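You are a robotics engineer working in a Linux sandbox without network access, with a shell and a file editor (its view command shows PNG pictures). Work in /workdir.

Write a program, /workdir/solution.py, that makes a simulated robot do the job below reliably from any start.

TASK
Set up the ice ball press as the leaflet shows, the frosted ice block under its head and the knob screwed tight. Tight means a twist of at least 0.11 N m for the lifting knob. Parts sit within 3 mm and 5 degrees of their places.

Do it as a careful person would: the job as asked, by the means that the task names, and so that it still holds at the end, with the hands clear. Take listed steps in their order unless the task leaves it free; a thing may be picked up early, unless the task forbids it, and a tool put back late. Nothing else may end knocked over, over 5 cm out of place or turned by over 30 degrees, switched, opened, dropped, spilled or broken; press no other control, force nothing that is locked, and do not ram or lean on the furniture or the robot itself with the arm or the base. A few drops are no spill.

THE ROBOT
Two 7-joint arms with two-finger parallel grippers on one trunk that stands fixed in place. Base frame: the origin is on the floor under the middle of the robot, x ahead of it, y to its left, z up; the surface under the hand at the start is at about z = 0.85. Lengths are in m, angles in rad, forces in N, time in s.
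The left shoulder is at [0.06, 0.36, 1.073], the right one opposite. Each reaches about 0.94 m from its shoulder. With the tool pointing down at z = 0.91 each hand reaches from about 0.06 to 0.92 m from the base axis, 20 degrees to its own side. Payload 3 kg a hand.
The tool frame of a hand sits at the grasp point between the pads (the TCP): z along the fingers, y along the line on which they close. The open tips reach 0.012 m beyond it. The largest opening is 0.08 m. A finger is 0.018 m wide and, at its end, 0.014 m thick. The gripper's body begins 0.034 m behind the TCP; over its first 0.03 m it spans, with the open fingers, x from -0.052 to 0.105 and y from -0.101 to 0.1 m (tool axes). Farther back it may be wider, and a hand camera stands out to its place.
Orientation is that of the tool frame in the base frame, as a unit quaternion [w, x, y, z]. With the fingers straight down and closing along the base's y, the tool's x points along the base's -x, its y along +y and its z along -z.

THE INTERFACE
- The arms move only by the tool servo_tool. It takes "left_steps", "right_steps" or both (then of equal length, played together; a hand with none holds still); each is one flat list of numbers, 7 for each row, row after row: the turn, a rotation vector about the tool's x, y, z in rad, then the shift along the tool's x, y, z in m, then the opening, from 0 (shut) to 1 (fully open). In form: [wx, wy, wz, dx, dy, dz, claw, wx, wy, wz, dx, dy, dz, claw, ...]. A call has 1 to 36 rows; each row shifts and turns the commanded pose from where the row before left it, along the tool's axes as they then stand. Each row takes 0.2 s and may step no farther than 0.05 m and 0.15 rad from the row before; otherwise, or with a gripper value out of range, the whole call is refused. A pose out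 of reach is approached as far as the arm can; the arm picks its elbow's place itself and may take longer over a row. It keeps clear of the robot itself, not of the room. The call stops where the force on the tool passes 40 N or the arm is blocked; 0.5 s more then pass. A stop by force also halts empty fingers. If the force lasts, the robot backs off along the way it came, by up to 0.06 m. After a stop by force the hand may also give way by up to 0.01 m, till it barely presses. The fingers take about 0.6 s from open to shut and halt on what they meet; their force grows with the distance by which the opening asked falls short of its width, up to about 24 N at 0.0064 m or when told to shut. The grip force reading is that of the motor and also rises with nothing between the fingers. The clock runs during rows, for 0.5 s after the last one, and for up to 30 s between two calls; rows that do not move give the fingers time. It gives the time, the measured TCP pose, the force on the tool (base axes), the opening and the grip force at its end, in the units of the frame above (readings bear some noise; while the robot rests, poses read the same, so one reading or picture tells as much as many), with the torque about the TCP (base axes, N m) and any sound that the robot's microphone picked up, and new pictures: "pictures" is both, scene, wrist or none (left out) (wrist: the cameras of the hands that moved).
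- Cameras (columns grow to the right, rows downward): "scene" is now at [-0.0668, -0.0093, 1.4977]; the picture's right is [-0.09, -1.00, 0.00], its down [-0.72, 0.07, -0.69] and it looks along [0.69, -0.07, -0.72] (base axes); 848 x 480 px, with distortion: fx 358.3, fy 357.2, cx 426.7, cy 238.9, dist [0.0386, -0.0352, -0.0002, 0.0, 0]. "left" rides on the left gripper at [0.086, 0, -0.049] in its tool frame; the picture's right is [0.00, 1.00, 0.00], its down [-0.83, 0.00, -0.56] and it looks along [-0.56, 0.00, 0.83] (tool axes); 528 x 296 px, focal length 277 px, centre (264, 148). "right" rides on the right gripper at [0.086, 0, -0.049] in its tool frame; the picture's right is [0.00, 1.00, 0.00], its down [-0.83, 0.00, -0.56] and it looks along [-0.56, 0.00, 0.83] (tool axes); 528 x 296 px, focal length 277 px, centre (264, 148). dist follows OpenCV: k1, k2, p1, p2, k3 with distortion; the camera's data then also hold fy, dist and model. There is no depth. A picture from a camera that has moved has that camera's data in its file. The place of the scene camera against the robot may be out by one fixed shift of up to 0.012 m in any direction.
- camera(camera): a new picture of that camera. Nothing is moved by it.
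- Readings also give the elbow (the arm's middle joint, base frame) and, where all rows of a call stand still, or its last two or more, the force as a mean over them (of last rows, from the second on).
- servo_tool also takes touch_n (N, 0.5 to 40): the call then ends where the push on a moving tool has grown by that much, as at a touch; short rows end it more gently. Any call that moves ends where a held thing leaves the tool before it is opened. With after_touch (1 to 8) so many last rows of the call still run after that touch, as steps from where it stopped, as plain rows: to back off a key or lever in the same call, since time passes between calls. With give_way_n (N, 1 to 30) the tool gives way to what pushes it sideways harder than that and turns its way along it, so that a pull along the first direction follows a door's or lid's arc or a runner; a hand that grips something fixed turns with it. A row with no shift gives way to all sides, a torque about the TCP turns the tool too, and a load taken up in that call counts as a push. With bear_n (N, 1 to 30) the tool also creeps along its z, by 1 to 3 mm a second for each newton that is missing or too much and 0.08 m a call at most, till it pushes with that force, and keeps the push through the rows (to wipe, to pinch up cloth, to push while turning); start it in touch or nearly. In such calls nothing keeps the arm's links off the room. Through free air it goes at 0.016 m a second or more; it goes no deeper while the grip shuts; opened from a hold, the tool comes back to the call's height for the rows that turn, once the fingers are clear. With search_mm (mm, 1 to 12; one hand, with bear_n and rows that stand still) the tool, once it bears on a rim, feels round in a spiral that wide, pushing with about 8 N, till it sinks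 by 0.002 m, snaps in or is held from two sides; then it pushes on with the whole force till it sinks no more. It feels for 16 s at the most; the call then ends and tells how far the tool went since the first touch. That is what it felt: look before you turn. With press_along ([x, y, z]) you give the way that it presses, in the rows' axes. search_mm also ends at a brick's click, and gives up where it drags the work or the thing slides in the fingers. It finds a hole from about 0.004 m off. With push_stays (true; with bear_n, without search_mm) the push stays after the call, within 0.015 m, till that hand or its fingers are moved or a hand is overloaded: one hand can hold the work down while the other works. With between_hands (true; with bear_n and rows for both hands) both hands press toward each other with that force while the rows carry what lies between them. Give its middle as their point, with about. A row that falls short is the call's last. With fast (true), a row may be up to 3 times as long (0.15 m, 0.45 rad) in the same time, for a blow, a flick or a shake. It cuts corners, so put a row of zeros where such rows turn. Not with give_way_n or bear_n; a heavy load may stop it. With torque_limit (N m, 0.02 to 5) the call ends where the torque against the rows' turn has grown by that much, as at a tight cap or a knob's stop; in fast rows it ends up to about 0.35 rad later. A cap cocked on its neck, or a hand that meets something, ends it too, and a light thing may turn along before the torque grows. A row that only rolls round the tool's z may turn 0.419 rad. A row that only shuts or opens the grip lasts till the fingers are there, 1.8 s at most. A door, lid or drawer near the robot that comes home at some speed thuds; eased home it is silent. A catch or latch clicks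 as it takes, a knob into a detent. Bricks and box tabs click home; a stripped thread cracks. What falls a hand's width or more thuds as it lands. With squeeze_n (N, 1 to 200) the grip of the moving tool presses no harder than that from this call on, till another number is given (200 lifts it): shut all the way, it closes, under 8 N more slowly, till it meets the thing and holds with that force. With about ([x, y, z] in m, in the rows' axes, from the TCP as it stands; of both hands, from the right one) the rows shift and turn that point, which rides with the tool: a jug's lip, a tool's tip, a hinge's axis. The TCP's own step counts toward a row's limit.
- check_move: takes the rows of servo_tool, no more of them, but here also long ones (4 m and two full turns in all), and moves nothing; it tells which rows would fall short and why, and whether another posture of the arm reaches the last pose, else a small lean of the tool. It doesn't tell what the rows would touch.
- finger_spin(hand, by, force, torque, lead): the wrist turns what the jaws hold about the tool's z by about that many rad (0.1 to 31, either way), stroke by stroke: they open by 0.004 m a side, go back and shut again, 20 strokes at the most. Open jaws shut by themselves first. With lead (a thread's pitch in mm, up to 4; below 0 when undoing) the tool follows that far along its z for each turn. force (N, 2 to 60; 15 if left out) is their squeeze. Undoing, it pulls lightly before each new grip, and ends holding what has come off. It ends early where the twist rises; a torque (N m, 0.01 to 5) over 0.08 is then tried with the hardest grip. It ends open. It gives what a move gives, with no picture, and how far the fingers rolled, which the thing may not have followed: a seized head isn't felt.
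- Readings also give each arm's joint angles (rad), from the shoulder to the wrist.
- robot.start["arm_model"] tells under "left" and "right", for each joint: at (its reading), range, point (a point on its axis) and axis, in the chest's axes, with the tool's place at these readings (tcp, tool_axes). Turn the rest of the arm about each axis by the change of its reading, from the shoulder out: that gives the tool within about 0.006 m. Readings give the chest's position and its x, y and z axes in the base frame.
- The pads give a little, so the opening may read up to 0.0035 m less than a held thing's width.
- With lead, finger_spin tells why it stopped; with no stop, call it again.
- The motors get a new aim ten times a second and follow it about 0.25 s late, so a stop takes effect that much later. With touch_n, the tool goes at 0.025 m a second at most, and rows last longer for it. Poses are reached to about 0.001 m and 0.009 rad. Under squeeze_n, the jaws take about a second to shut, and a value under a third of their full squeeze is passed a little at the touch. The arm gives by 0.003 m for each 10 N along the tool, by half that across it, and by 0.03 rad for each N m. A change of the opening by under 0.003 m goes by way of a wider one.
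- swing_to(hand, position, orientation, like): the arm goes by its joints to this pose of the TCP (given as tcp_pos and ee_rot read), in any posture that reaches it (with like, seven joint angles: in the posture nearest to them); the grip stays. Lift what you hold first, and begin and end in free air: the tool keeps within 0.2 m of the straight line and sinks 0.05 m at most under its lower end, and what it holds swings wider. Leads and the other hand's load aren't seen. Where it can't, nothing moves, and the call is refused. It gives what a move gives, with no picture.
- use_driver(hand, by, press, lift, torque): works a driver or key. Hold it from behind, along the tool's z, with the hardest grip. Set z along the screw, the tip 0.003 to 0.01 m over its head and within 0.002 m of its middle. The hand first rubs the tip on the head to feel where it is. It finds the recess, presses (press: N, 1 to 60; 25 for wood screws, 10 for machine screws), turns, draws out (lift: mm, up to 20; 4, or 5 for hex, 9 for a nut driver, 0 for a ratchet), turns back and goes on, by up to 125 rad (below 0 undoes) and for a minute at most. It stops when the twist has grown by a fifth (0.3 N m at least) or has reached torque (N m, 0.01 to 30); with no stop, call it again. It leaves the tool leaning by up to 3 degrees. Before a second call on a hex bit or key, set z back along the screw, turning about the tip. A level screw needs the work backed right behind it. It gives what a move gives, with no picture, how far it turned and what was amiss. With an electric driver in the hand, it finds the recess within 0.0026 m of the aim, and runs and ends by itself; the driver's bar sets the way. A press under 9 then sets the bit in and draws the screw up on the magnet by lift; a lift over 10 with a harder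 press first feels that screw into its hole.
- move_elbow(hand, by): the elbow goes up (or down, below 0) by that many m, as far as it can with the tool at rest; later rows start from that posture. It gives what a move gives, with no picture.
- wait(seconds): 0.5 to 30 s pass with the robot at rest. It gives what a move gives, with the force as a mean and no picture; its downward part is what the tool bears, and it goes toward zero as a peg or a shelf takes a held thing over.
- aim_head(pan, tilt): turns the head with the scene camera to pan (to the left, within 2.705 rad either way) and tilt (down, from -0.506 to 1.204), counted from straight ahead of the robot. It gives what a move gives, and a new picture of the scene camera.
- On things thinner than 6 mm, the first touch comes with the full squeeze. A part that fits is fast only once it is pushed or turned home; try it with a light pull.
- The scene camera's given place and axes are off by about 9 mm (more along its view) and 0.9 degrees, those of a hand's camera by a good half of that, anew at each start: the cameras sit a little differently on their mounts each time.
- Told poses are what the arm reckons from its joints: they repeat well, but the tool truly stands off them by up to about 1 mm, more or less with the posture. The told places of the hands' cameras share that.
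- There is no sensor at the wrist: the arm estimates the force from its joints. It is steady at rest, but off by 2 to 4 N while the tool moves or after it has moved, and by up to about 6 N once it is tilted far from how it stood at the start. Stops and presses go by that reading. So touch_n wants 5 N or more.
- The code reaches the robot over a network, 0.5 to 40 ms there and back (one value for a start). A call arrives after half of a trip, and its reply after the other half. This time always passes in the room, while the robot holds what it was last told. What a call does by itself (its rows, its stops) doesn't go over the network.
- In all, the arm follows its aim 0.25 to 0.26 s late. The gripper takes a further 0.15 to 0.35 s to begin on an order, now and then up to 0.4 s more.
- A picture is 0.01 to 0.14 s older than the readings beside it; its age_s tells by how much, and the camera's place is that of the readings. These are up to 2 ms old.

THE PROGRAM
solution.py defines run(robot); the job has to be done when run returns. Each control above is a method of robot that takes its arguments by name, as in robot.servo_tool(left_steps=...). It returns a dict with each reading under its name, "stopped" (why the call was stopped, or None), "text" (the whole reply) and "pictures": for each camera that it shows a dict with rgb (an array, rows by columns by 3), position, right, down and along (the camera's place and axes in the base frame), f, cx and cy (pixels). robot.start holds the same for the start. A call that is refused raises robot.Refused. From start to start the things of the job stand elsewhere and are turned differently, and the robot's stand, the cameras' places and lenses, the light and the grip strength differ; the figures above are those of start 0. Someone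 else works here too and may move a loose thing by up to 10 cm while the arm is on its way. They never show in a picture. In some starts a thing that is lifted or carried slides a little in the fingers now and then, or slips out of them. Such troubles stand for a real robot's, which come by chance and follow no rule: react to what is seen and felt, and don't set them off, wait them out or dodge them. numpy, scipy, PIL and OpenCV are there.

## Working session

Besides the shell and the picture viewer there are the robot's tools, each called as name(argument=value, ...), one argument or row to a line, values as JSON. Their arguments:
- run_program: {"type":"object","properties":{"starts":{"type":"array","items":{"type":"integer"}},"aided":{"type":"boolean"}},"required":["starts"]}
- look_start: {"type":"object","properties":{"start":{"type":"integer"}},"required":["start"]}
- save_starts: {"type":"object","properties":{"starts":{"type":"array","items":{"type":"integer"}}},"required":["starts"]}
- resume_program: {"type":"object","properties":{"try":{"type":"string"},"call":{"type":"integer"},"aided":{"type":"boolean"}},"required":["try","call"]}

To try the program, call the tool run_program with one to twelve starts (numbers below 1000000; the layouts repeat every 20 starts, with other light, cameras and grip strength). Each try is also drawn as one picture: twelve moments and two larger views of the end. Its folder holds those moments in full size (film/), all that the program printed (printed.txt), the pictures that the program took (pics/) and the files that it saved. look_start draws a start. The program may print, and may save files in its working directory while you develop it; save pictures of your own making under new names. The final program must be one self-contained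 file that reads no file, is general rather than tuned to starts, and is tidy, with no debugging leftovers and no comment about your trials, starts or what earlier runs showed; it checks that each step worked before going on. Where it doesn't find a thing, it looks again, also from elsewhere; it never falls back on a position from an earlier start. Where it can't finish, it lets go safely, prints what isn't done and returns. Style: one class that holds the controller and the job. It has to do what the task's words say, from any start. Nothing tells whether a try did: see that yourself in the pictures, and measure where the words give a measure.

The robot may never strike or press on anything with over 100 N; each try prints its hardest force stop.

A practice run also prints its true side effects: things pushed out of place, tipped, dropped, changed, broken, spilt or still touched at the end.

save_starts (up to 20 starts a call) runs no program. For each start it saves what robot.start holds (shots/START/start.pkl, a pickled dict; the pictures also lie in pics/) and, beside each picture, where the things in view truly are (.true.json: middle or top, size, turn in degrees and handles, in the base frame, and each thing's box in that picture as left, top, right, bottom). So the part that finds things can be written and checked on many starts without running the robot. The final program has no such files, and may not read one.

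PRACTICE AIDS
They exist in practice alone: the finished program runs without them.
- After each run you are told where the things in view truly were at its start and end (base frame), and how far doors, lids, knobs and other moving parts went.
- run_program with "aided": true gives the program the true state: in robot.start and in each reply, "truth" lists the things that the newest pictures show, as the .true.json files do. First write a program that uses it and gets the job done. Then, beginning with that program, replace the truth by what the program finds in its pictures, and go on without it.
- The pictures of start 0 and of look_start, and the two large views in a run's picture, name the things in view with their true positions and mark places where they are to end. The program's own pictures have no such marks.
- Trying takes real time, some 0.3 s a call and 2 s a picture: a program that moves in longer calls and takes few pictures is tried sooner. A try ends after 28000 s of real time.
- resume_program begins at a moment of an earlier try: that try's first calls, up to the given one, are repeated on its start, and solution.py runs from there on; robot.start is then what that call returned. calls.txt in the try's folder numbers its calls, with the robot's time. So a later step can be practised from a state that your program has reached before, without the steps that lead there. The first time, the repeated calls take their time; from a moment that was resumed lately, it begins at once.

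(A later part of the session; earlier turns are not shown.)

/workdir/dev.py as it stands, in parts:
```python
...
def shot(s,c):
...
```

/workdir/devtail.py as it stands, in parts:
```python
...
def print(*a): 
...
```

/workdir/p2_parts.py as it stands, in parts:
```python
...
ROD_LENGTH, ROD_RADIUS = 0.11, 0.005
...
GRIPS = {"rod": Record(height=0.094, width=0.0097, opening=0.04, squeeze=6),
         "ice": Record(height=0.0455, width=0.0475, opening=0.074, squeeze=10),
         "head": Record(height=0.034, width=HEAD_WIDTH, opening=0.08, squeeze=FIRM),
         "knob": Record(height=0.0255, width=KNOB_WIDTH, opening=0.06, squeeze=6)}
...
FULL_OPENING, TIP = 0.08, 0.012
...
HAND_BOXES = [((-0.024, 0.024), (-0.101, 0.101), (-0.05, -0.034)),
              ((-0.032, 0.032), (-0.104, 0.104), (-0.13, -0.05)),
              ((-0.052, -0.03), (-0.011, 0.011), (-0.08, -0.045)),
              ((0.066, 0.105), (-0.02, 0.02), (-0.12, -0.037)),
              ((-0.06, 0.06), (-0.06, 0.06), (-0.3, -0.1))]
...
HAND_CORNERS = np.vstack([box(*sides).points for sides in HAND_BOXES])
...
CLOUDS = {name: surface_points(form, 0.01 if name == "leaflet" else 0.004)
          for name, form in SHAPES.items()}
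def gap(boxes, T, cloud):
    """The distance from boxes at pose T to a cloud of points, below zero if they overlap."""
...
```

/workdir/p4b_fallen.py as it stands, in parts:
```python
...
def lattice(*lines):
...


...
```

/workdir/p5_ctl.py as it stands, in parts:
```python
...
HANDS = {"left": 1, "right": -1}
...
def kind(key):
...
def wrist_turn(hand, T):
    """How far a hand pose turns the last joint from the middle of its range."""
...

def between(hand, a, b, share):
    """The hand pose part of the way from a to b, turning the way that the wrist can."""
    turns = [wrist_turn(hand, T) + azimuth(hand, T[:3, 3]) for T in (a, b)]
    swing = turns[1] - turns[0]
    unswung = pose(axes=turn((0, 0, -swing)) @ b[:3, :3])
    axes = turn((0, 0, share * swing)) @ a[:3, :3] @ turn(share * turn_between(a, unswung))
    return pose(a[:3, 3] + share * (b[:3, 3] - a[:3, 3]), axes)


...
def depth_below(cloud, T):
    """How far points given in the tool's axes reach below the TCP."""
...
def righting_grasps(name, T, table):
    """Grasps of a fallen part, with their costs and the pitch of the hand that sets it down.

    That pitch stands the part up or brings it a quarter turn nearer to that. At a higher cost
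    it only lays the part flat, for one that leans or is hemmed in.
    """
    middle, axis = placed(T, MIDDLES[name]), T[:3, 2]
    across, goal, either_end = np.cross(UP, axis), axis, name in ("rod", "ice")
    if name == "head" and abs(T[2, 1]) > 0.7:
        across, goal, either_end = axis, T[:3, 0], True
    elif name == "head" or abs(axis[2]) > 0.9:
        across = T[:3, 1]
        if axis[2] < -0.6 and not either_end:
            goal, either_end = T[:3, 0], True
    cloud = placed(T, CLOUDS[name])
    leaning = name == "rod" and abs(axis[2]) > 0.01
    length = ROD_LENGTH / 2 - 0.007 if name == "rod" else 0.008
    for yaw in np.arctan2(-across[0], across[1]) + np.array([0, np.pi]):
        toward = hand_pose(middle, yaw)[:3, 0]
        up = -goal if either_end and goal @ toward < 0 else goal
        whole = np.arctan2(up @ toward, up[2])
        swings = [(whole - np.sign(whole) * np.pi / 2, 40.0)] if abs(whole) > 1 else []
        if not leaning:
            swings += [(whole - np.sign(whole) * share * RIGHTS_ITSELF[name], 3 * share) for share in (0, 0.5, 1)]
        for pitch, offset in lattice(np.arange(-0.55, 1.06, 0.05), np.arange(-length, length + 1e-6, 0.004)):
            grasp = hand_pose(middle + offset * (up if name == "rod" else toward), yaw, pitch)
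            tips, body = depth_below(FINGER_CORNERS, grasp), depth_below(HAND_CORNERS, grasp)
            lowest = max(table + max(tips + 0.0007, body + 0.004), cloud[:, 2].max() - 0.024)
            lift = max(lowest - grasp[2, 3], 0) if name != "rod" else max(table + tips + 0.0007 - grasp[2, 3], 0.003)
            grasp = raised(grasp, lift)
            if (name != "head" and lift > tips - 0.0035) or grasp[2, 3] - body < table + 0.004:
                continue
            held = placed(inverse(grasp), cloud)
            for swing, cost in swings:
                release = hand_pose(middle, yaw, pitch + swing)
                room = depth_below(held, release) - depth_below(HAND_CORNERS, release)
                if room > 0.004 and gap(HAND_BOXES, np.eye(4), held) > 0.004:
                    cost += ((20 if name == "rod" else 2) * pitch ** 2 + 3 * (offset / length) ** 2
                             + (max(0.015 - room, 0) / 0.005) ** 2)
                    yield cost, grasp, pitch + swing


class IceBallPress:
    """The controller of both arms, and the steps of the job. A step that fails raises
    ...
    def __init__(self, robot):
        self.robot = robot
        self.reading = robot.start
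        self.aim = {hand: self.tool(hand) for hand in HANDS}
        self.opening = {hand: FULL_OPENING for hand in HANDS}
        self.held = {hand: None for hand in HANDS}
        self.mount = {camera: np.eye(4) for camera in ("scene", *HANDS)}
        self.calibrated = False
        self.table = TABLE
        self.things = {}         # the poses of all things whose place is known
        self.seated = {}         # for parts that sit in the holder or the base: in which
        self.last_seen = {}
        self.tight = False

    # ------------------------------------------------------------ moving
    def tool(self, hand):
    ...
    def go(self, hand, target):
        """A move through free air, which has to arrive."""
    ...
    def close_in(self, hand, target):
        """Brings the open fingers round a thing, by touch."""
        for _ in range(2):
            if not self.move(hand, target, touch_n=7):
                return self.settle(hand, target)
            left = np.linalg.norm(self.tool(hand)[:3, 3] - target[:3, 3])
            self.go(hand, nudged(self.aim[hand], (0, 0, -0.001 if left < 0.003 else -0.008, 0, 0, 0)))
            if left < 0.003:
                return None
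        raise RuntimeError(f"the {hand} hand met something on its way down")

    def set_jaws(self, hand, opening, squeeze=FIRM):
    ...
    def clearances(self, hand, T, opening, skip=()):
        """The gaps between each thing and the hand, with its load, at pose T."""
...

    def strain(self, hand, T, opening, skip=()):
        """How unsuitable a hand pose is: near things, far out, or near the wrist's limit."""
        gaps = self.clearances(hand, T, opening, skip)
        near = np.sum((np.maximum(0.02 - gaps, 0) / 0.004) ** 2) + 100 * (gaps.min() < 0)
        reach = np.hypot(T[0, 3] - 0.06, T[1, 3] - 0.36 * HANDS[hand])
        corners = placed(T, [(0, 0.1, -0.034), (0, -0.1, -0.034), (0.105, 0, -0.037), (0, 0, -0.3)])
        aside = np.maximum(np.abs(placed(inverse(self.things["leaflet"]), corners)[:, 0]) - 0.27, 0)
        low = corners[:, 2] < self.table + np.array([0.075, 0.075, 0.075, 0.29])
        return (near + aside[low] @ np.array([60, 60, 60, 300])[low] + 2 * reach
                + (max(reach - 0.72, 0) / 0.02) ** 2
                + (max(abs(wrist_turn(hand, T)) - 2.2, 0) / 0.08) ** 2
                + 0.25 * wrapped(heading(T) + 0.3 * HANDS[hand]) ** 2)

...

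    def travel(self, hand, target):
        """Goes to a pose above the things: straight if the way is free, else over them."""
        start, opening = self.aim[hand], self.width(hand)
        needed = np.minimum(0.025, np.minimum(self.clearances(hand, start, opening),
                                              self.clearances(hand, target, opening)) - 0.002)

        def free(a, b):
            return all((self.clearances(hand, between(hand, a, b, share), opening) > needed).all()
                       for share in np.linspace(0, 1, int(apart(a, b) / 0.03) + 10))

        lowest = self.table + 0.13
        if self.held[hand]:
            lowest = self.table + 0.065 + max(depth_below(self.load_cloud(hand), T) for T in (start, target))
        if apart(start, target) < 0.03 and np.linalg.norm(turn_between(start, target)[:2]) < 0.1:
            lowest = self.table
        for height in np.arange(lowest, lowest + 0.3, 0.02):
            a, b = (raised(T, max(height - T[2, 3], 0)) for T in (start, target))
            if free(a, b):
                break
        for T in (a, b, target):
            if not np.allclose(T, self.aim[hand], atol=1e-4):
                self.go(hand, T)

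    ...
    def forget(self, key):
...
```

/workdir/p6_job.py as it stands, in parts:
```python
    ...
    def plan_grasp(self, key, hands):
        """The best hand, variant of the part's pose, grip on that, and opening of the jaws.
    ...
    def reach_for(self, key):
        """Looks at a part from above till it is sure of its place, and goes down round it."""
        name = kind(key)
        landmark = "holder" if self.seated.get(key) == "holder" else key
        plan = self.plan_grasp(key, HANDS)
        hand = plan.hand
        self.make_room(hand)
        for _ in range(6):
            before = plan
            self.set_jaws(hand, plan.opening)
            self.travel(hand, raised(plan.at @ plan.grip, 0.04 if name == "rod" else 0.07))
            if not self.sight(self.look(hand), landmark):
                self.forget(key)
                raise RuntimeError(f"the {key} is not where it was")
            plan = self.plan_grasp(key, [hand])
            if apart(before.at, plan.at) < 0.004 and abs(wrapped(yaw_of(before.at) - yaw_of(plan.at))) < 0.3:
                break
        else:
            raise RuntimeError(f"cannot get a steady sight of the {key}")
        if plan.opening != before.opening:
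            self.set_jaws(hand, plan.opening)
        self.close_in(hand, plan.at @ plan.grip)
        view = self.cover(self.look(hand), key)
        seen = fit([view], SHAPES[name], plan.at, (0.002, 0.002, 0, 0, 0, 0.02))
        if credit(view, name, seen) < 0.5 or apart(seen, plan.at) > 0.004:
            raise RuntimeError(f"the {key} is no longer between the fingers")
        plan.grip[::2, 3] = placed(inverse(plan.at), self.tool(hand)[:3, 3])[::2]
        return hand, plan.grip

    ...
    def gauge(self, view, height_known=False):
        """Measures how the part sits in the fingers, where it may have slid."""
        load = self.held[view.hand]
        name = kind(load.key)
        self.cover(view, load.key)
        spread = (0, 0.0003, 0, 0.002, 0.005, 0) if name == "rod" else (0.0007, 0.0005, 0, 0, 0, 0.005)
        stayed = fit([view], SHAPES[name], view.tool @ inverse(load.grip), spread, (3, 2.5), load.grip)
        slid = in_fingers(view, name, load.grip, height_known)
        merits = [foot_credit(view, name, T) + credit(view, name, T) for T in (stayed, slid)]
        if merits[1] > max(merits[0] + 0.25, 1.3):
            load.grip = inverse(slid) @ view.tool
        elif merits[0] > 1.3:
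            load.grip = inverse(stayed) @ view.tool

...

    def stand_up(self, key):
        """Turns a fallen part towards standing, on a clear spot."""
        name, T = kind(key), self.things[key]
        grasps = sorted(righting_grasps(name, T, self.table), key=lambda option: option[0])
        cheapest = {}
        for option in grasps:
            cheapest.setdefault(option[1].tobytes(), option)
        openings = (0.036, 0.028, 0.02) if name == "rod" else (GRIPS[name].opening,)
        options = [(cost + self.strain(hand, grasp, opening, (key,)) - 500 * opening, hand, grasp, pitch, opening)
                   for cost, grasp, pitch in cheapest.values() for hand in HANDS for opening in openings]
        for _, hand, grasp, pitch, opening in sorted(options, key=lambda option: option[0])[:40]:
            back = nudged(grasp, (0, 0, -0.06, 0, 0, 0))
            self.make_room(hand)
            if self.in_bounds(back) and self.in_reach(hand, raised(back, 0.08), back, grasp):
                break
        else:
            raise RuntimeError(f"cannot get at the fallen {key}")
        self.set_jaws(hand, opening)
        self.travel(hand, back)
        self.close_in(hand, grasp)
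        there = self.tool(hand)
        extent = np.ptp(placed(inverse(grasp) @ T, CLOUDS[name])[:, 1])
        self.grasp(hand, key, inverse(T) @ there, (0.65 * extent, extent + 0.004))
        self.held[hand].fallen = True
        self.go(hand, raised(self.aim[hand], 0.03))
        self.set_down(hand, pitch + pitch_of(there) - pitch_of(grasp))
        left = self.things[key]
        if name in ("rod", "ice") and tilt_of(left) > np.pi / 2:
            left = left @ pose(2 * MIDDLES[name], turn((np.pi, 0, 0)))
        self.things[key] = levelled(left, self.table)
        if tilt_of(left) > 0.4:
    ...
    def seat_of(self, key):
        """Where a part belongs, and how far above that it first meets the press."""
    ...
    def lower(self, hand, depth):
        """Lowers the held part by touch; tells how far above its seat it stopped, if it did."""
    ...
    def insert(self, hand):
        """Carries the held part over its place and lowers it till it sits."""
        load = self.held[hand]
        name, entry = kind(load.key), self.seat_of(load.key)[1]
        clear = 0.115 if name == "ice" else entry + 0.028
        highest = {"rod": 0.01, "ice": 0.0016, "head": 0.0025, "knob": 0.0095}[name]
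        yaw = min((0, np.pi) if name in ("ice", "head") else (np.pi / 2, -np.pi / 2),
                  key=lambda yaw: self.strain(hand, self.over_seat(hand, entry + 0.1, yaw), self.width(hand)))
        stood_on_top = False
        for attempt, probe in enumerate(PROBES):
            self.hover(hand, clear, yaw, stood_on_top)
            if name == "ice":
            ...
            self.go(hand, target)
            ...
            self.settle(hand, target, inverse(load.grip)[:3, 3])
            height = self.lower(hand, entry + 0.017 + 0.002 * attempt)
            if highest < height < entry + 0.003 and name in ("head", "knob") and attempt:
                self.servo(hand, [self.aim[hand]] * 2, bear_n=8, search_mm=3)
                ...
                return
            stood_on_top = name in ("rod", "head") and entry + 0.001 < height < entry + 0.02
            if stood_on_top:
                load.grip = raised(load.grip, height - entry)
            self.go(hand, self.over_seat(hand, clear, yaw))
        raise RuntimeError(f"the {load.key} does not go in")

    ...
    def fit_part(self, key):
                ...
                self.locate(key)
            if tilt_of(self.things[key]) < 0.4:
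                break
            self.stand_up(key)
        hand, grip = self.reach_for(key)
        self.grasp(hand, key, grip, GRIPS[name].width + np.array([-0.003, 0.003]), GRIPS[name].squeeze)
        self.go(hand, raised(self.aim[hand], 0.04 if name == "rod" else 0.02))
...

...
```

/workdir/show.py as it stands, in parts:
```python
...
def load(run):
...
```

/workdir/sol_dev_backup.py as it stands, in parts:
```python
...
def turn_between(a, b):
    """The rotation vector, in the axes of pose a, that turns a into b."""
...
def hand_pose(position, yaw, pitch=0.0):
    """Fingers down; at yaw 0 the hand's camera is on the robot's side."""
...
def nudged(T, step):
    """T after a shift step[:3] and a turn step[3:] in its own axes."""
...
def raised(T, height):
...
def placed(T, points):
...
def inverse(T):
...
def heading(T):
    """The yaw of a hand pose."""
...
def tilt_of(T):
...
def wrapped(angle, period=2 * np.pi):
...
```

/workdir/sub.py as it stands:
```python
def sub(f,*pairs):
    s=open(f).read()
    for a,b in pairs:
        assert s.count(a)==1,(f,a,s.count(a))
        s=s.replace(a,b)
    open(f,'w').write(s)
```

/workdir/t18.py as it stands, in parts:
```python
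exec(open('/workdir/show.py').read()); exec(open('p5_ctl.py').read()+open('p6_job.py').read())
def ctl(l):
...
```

View /workdir/v/a.png

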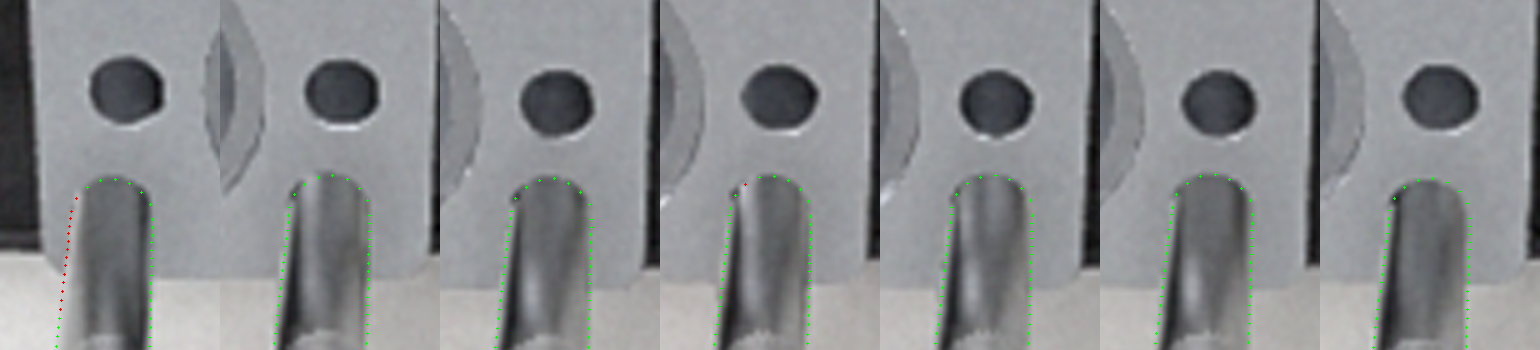

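```bash
cd /workdir && python3 - <<'E'
from sub import sub
s=open('p5_ctl.py').read()
old=s[s.index("    def strain(self, hand, T, opening, skip=()):"):s.index("    def travel(self, hand, target):")]
new='''    def crowding(self, hand, T, opening, skip=()):
        """How near a hand pose comes to things, and to poses that proved to be blocked."""
        gaps = self.clearances(hand, T, opening, skip)
        blocked = sum(np.linalg.norm((T - other)[:3, 3]) < 0.008 and np.linalg.norm(turn_between(T, other)) < 0.25
                      for other in self.blocked)
        corners = placed(T, [(0, 0.1, -0.034), (0, -0.1, -0.034), (0.105, 0, -0.037), (0, 0, -0.3)])
        aside = np.maximum(np.abs(placed(inverse(self.things["leaflet"]), corners)[:, 0]) - 0.27, 0)
        low = corners[:, 2] < self.table + np.array([0.075, 0.075, 0.075, 0.29])
        return (np.sum((np.maximum(0.02 - gaps, 0) / 0.004) ** 2) + 100 * (gaps.min() < 0) + 40 * blocked
                + aside[low] @ np.array([60, 60, 60, 300])[low])

    def strain(self, hand, T, opening, skip=()):
        return self.crowding(hand, T, opening, skip) + awkwardness(hand, T)

    def in_bounds(self, T):
        """Whether a hand pose keeps to the work surface, away from the counter and the wall."""
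        aside = placed(inverse(self.things["leaflet"]) @ T, HAND_CORNERS)[:, 0]
        return -0.43 < aside.min() and aside.max() < 0.35

'''
s=s.replace(old,new)
s=s.replace('''def between(hand, a, b, share):''','''def awkwardness(hand, T):
    """How far out a hand pose is for an arm, and how near the wrist's limit."""
    reach = np.hypot(T[0, 3] - 0.06, T[1, 3] - 0.36 * HANDS[hand])
    return (2 * reach + (max(reach - 0.72, 0) / 0.02) ** 2
            + (max(abs(wrist_turn(hand, T)) - 2.2, 0) / 0.08) ** 2
            + 0.25 * wrapped(heading(T) + 0.3 * HANDS[hand]) ** 2)


def between(hand, a, b, share):''')
open('p5_ctl.py','w').write(s)
sub('p5_ctl.py',
("        self.last_seen = {}\n","        self.last_seen = {}\n        self.blocked = []        # hand poses on the way to which the hand met something\n"),
('''        raise RuntimeError(f"the {hand} hand met something on its way down")''','''        self.blocked.append(target)
        raise RuntimeError(f"the {hand} hand met something on its way down")'''),
('''    length = ROD_LENGTH / 2 - 0.007 if name == "rod" else 0.008
''','''    length, count = {"rod": (ROD_LENGTH / 2 - 0.007, 13), "head": (0.018, 7)}.get(name, (0.008, 5))
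'''),
("lattice(np.arange(-0.55, 1.06, 0.05), np.arange(-length, length + 1e-6, 0.004))","lattice(np.arange(-0.55, 1.06, 0.1), np.linspace(-length, length, count))"),
('''            for swing, cost in swings:
                release = hand_pose(middle, yaw, pitch + swing)
                room = depth_below(held, release) - depth_below(HAND_CORNERS, release)
                if room > 0.004 and gap(HAND_BOXES, np.eye(4), held) > 0.004:
                    cost += ((20 if name == "rod" else 2) * pitch ** 2 + 3 * (offset / length) ** 2
                             + (max(0.015 - room, 0) / 0.005) ** 2)
                    yield cost, grasp, pitch + swing
''','''            endings = []
            for swing, cost in swings:
                release = hand_pose(middle, yaw, pitch + swing)
                room = depth_below(held, release) - depth_below(HAND_CORNERS, release)
                if room > 0.004:
                    endings.append((cost + (max(0.015 - room, 0) / 0.005) ** 2, pitch + swing))
            if endings and gap(HAND_BOXES, np.eye(4), held) > 0.004:
                cost, ending = min(endings)
                yield cost + (20 if name == "rod" else 2) * pitch ** 2 + 3 * (offset / length) ** 2, grasp, ending
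'''),
('''"""Grasps of a fallen part, with''','''"""Grasps of a fallen or hemmed-in part, with'''),
("only lays the part flat, for one that leans or is hemmed in.","only lays the part flat, for one that leans."))
s=open('p6_job.py').read()
old=s[s.index("    def stand_up(self, key):"):s.index("            back = nudged(grasp")]
new='''    def stand_up(self, key):
        """Takes a fallen or hemmed-in part to a clear spot, and turns it towards standing."""
        name, T = kind(key), self.things[key]
        options = []
        for cost, grasp, pitch in righting_grasps(name, T, self.table):
            extent = np.ptp(placed(inverse(grasp) @ T, CLOUDS[name])[:, 1])
            for opening in np.unique(np.minimum(extent + np.array([0.026, 0.018, 0.01]), FULL_OPENING)):
                crowding = self.crowding("left", grasp, opening, (key,)) - 500 * opening
                options += [(cost + crowding + awkwardness(hand, grasp), hand, grasp, pitch, opening, extent)
                            for hand in HANDS]
        for _, hand, grasp, pitch, opening, extent in sorted(options, key=lambda option: option[0])[:40]:
'''
s=s.replace(old,new)
open('p6_job.py','w').write(s)
sub('p6_job.py',
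('''        self.close_in(hand, grasp)
        there = self.tool(hand)
        extent = np.ptp(placed(inverse(grasp) @ T, CLOUDS[name])[:, 1])
''','''        self.forget(key)
        self.close_in(hand, grasp)
        there = self.tool(hand)
'''),
('cannot get at the fallen {key}','cannot get at the {key}'),
('''        """Looks at a part from above till it is sure of its place, and goes down round it."""
''','''        """Looks at a part from above till it is sure of its place, and goes down round it.

        Gives the hand and its grip, or None if there is no room for the hand.
        """
'''),
('''            before = plan
            self.set_jaws(hand, plan.opening)
''','''            before = plan
            if name != "rod" and key not in self.seated and self.clearances(
                    hand, plan.at @ plan.grip, plan.opening, (key,)).min() < 0.001:
                return None
            self.set_jaws(hand, plan.opening)
'''),
('''            if tilt_of(self.things[key]) < 0.4:
                break
            self.stand_up(key)
        hand, grip = self.reach_for(key)
''','''            ready = tilt_of(self.things[key]) < (0.15 if name == "head" else 0.4) and self.reach_for(key)
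            if ready:
                break
            self.stand_up(key)
        else:
            raise RuntimeError(f"the {key} does not stay standing")
        hand, grip = ready
'''),
("spread = (0, 0.0003, 0, 0.002, 0.005, 0) if","spread = (0, 0.0003, 0, 0.002, 0.01, 0) if"),
('''            height = self.lower(hand, entry + 0.017 + 0.002 * attempt)
''','''            first = height = self.lower(hand, entry + 0.017 + 0.002 * attempt)
            for _ in range(2):
                # A chamfer pushes the hand towards the middle; the next push starts from there.
                if highest < height < entry + 0.001:
                    self.go(hand, raised(self.aim[hand], 0.0025))
                    height = self.lower(hand, entry + 0.014)
'''),
('''            stood_on_top = name in ("rod", "head") and entry + 0.001 < height < entry + 0.02
            if stood_on_top:
                load.grip = raised(load.grip, height - entry)
''','''            stood_on_top = name in ("rod", "head") and entry - 0.006 < first < entry + 0.02
            if stood_on_top:
                load.grip = raised(load.grip, height - np.clip(first, entry - 0.002, entry))
'''))
E
python3 t12.py; cat > t19.py <<'E'
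exec(open('/workdir/t18.py').read())
out=[]
for s in range(20):
    v,th=shot(s,'scene'); c=IceBallPress.__new__(IceBallPress); c.table=.85; c.held={h:None for h in HANDS}; c.blocked=[]
    c.things={n:T for n,T in th if n!='rod'}
    if len(c.things)<6: out.append(f'{s}:missing'); continue
    for k in ('rod 1','rod 2'): c.things[k]=c.seat_of(k)[0]
    r=[]
    for k in ('ice','head','knob'):
        p=c.plan_grasp(k,HANDS); r.append('%.0f%s'%(1000*c.clearances(p.hand,p.at@p.grip,p.opening,(k,)).min(),'*'*(p.opening!=GRIPS[k].opening)+'^'*int(p.grip[2,3]!=GRIPS[k].height)))
        c.things[k]=c.seat_of(k)[0]
    out.append(f'{s}:'+','.join(r))
print(' '.join(out))
E
python3 t19.py
```

```text
rod [1.6 0.  0. ] 316 316 cost 0.4 pitch -0.05 -> 1.52 tcp [0.    0.008 0.039] z 0.8631 tilt after 180 0.1s
rod [1.3 0.  0. ] 255 255 cost 40.0 pitch -0.05 -> 0.25 tcp [0.    0.003 0.056] z 0.8733 tilt after 90 0.0s
ice [1.6 0.  0. ] 102 102 cost 3.2 pitch -0.45 -> 0.97 tcp [0.    0.    0.018] z 0.8739 tilt after 171 0.1s
knob [1.6 0.  0. ] 158 158 cost 4.6 pitch 1.05 -> -0.45 tcp [0.    0.01  0.024] z 0.8767 tilt after 4 0.0s
knob [3.1 0.  0. ] 149 149 cost 8.0 pitch -0.45 -> 0.98 tcp [-0.008  0.     0.014] z 0.8664 tilt after 98 0.0s
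head [1.6 0.  0. ] 60 60 cost 1.3 pitch -0.15 -> 1.42 tcp [0.006 0.005 0.021] z 0.8840 tilt after 90 0.1s
head [0.  1.6 0. ] 148 148 cost 2.3 pitch -0.55 -> 1.02 tcp [-0.025  0.     0.033] z 0.9240 tilt after 0 0.2s
head [2.8 0.  0. ] 60 60 cost 1.3 pitch -0.15 -> 1.42 tcp [0.006 0.001 0.017] z 0.8848 tilt after 90 0.1s
0:60,13,26 1:missing 2:64,44,92 3:40,42,17 4:17,38,26 5:32,37,51 6:72,38,24 7:33,68,17 8:23,25,21 9:41,39,42 10:20,29,22 11:58,53,32 12:81,43,100 13:47,8,23 14:22,58,10 15:31,82,40 16:46,22,37 17:38,37,64 18:21,29,24 19:35,78,102
```

```bash
cd /workdir && ls && cat build.sh && wc -l p*.py && cat hook_drop.py && cat brief.sh
```

```text
brief.sh
build.sh
dev.py
devtail.py
dims.py
hook_drop.py
lib0.py
p1_geom.py
p2_parts.py
p3_see.py
p4_find.py
p4b_fallen.py
p5_ctl.py
p5_v2.py
p6_job.py
pics
runs
sheet.py
shots
show.py
sol_dev_backup.py
solution.py
start0
sub.py
t1.py
t10.py
t11.py
t12.py
t13.py
t14.py
t15.py
t16.py
t17.py
t18.py
t19.py
t2.py
t3.py
t4.py
t5.py
t6.py
t7.py
t8.py
t9.py
v
cd /workdir; cat p1_geom.py p2_parts.py p3_see.py p4_find.py p4b_fallen.py p5_ctl.py p6_job.py > solution.py
[ "$1" = dev ] && cat devtail.py $2 >> solution.py
python3 -c "exec(open('solution.py').read())"; rm -f dev.txt
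   131 p1_geom.py
   119 p2_parts.py
   188 p3_see.py
   145 p4_find.py
   153 p4b_fallen.py
   487 p5_ctl.py
   502 p5_v2.py
   372 p6_job.py
  2097 total

# dev hook: lets each part fall once, at a random moment of its carry
_rng=np.random.default_rng(int(__import__('time').time()*1000)%100000)
_left={'rod 1':.6,'rod 2':.6,'ice':1,'head':1,'knob':1}
_hover=IceBallPress.hover
def _drop(self,hand,height,yaw,known):
    key=self.held[hand].key
    if key in _left and _rng.random()<_left.pop(key):
        a=self.aim[hand]; b=self.over_seat(hand,height,yaw); a=raised(a,b[2,3]-a[2,3])
        s=_rng.uniform(.2,1.); T=between(hand,a,b,s)
        self.go(hand,a); self.go(hand,nudged(T,(0,0,0,0,_rng.uniform(-.15,.15),0)))
        print('DROP',key,'%.2f'%s,_mm(T[:3,3])); self.opening[hand]=self.width(hand)+.012
        self.servo(hand,[self.aim[hand]]*4); self.set_jaws(hand,0.)
    return _hover(self,hand,height,yaw,known)
IceBallPress.hover=_drop
# brief.sh RUN [width] [start]: dev logs without routine lines
for d in runs/$1_start${3:-*}; do echo "== $d"; grep -v -E "sight (base|holder|ice|head|knob) True (0\.[89]|1\.0)|^None|twist at the wrist|^calibrated|in_place .* True (0\.[89]|1\.0)|the tool touched|gauge .* (0\.[789][0-9]|1\.00) err|^ +(File|self|return|raise|~|\^)|^[~^]" $d/dev.txt | cut -c1-${2:-170} | head -${4:-45}; done
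```

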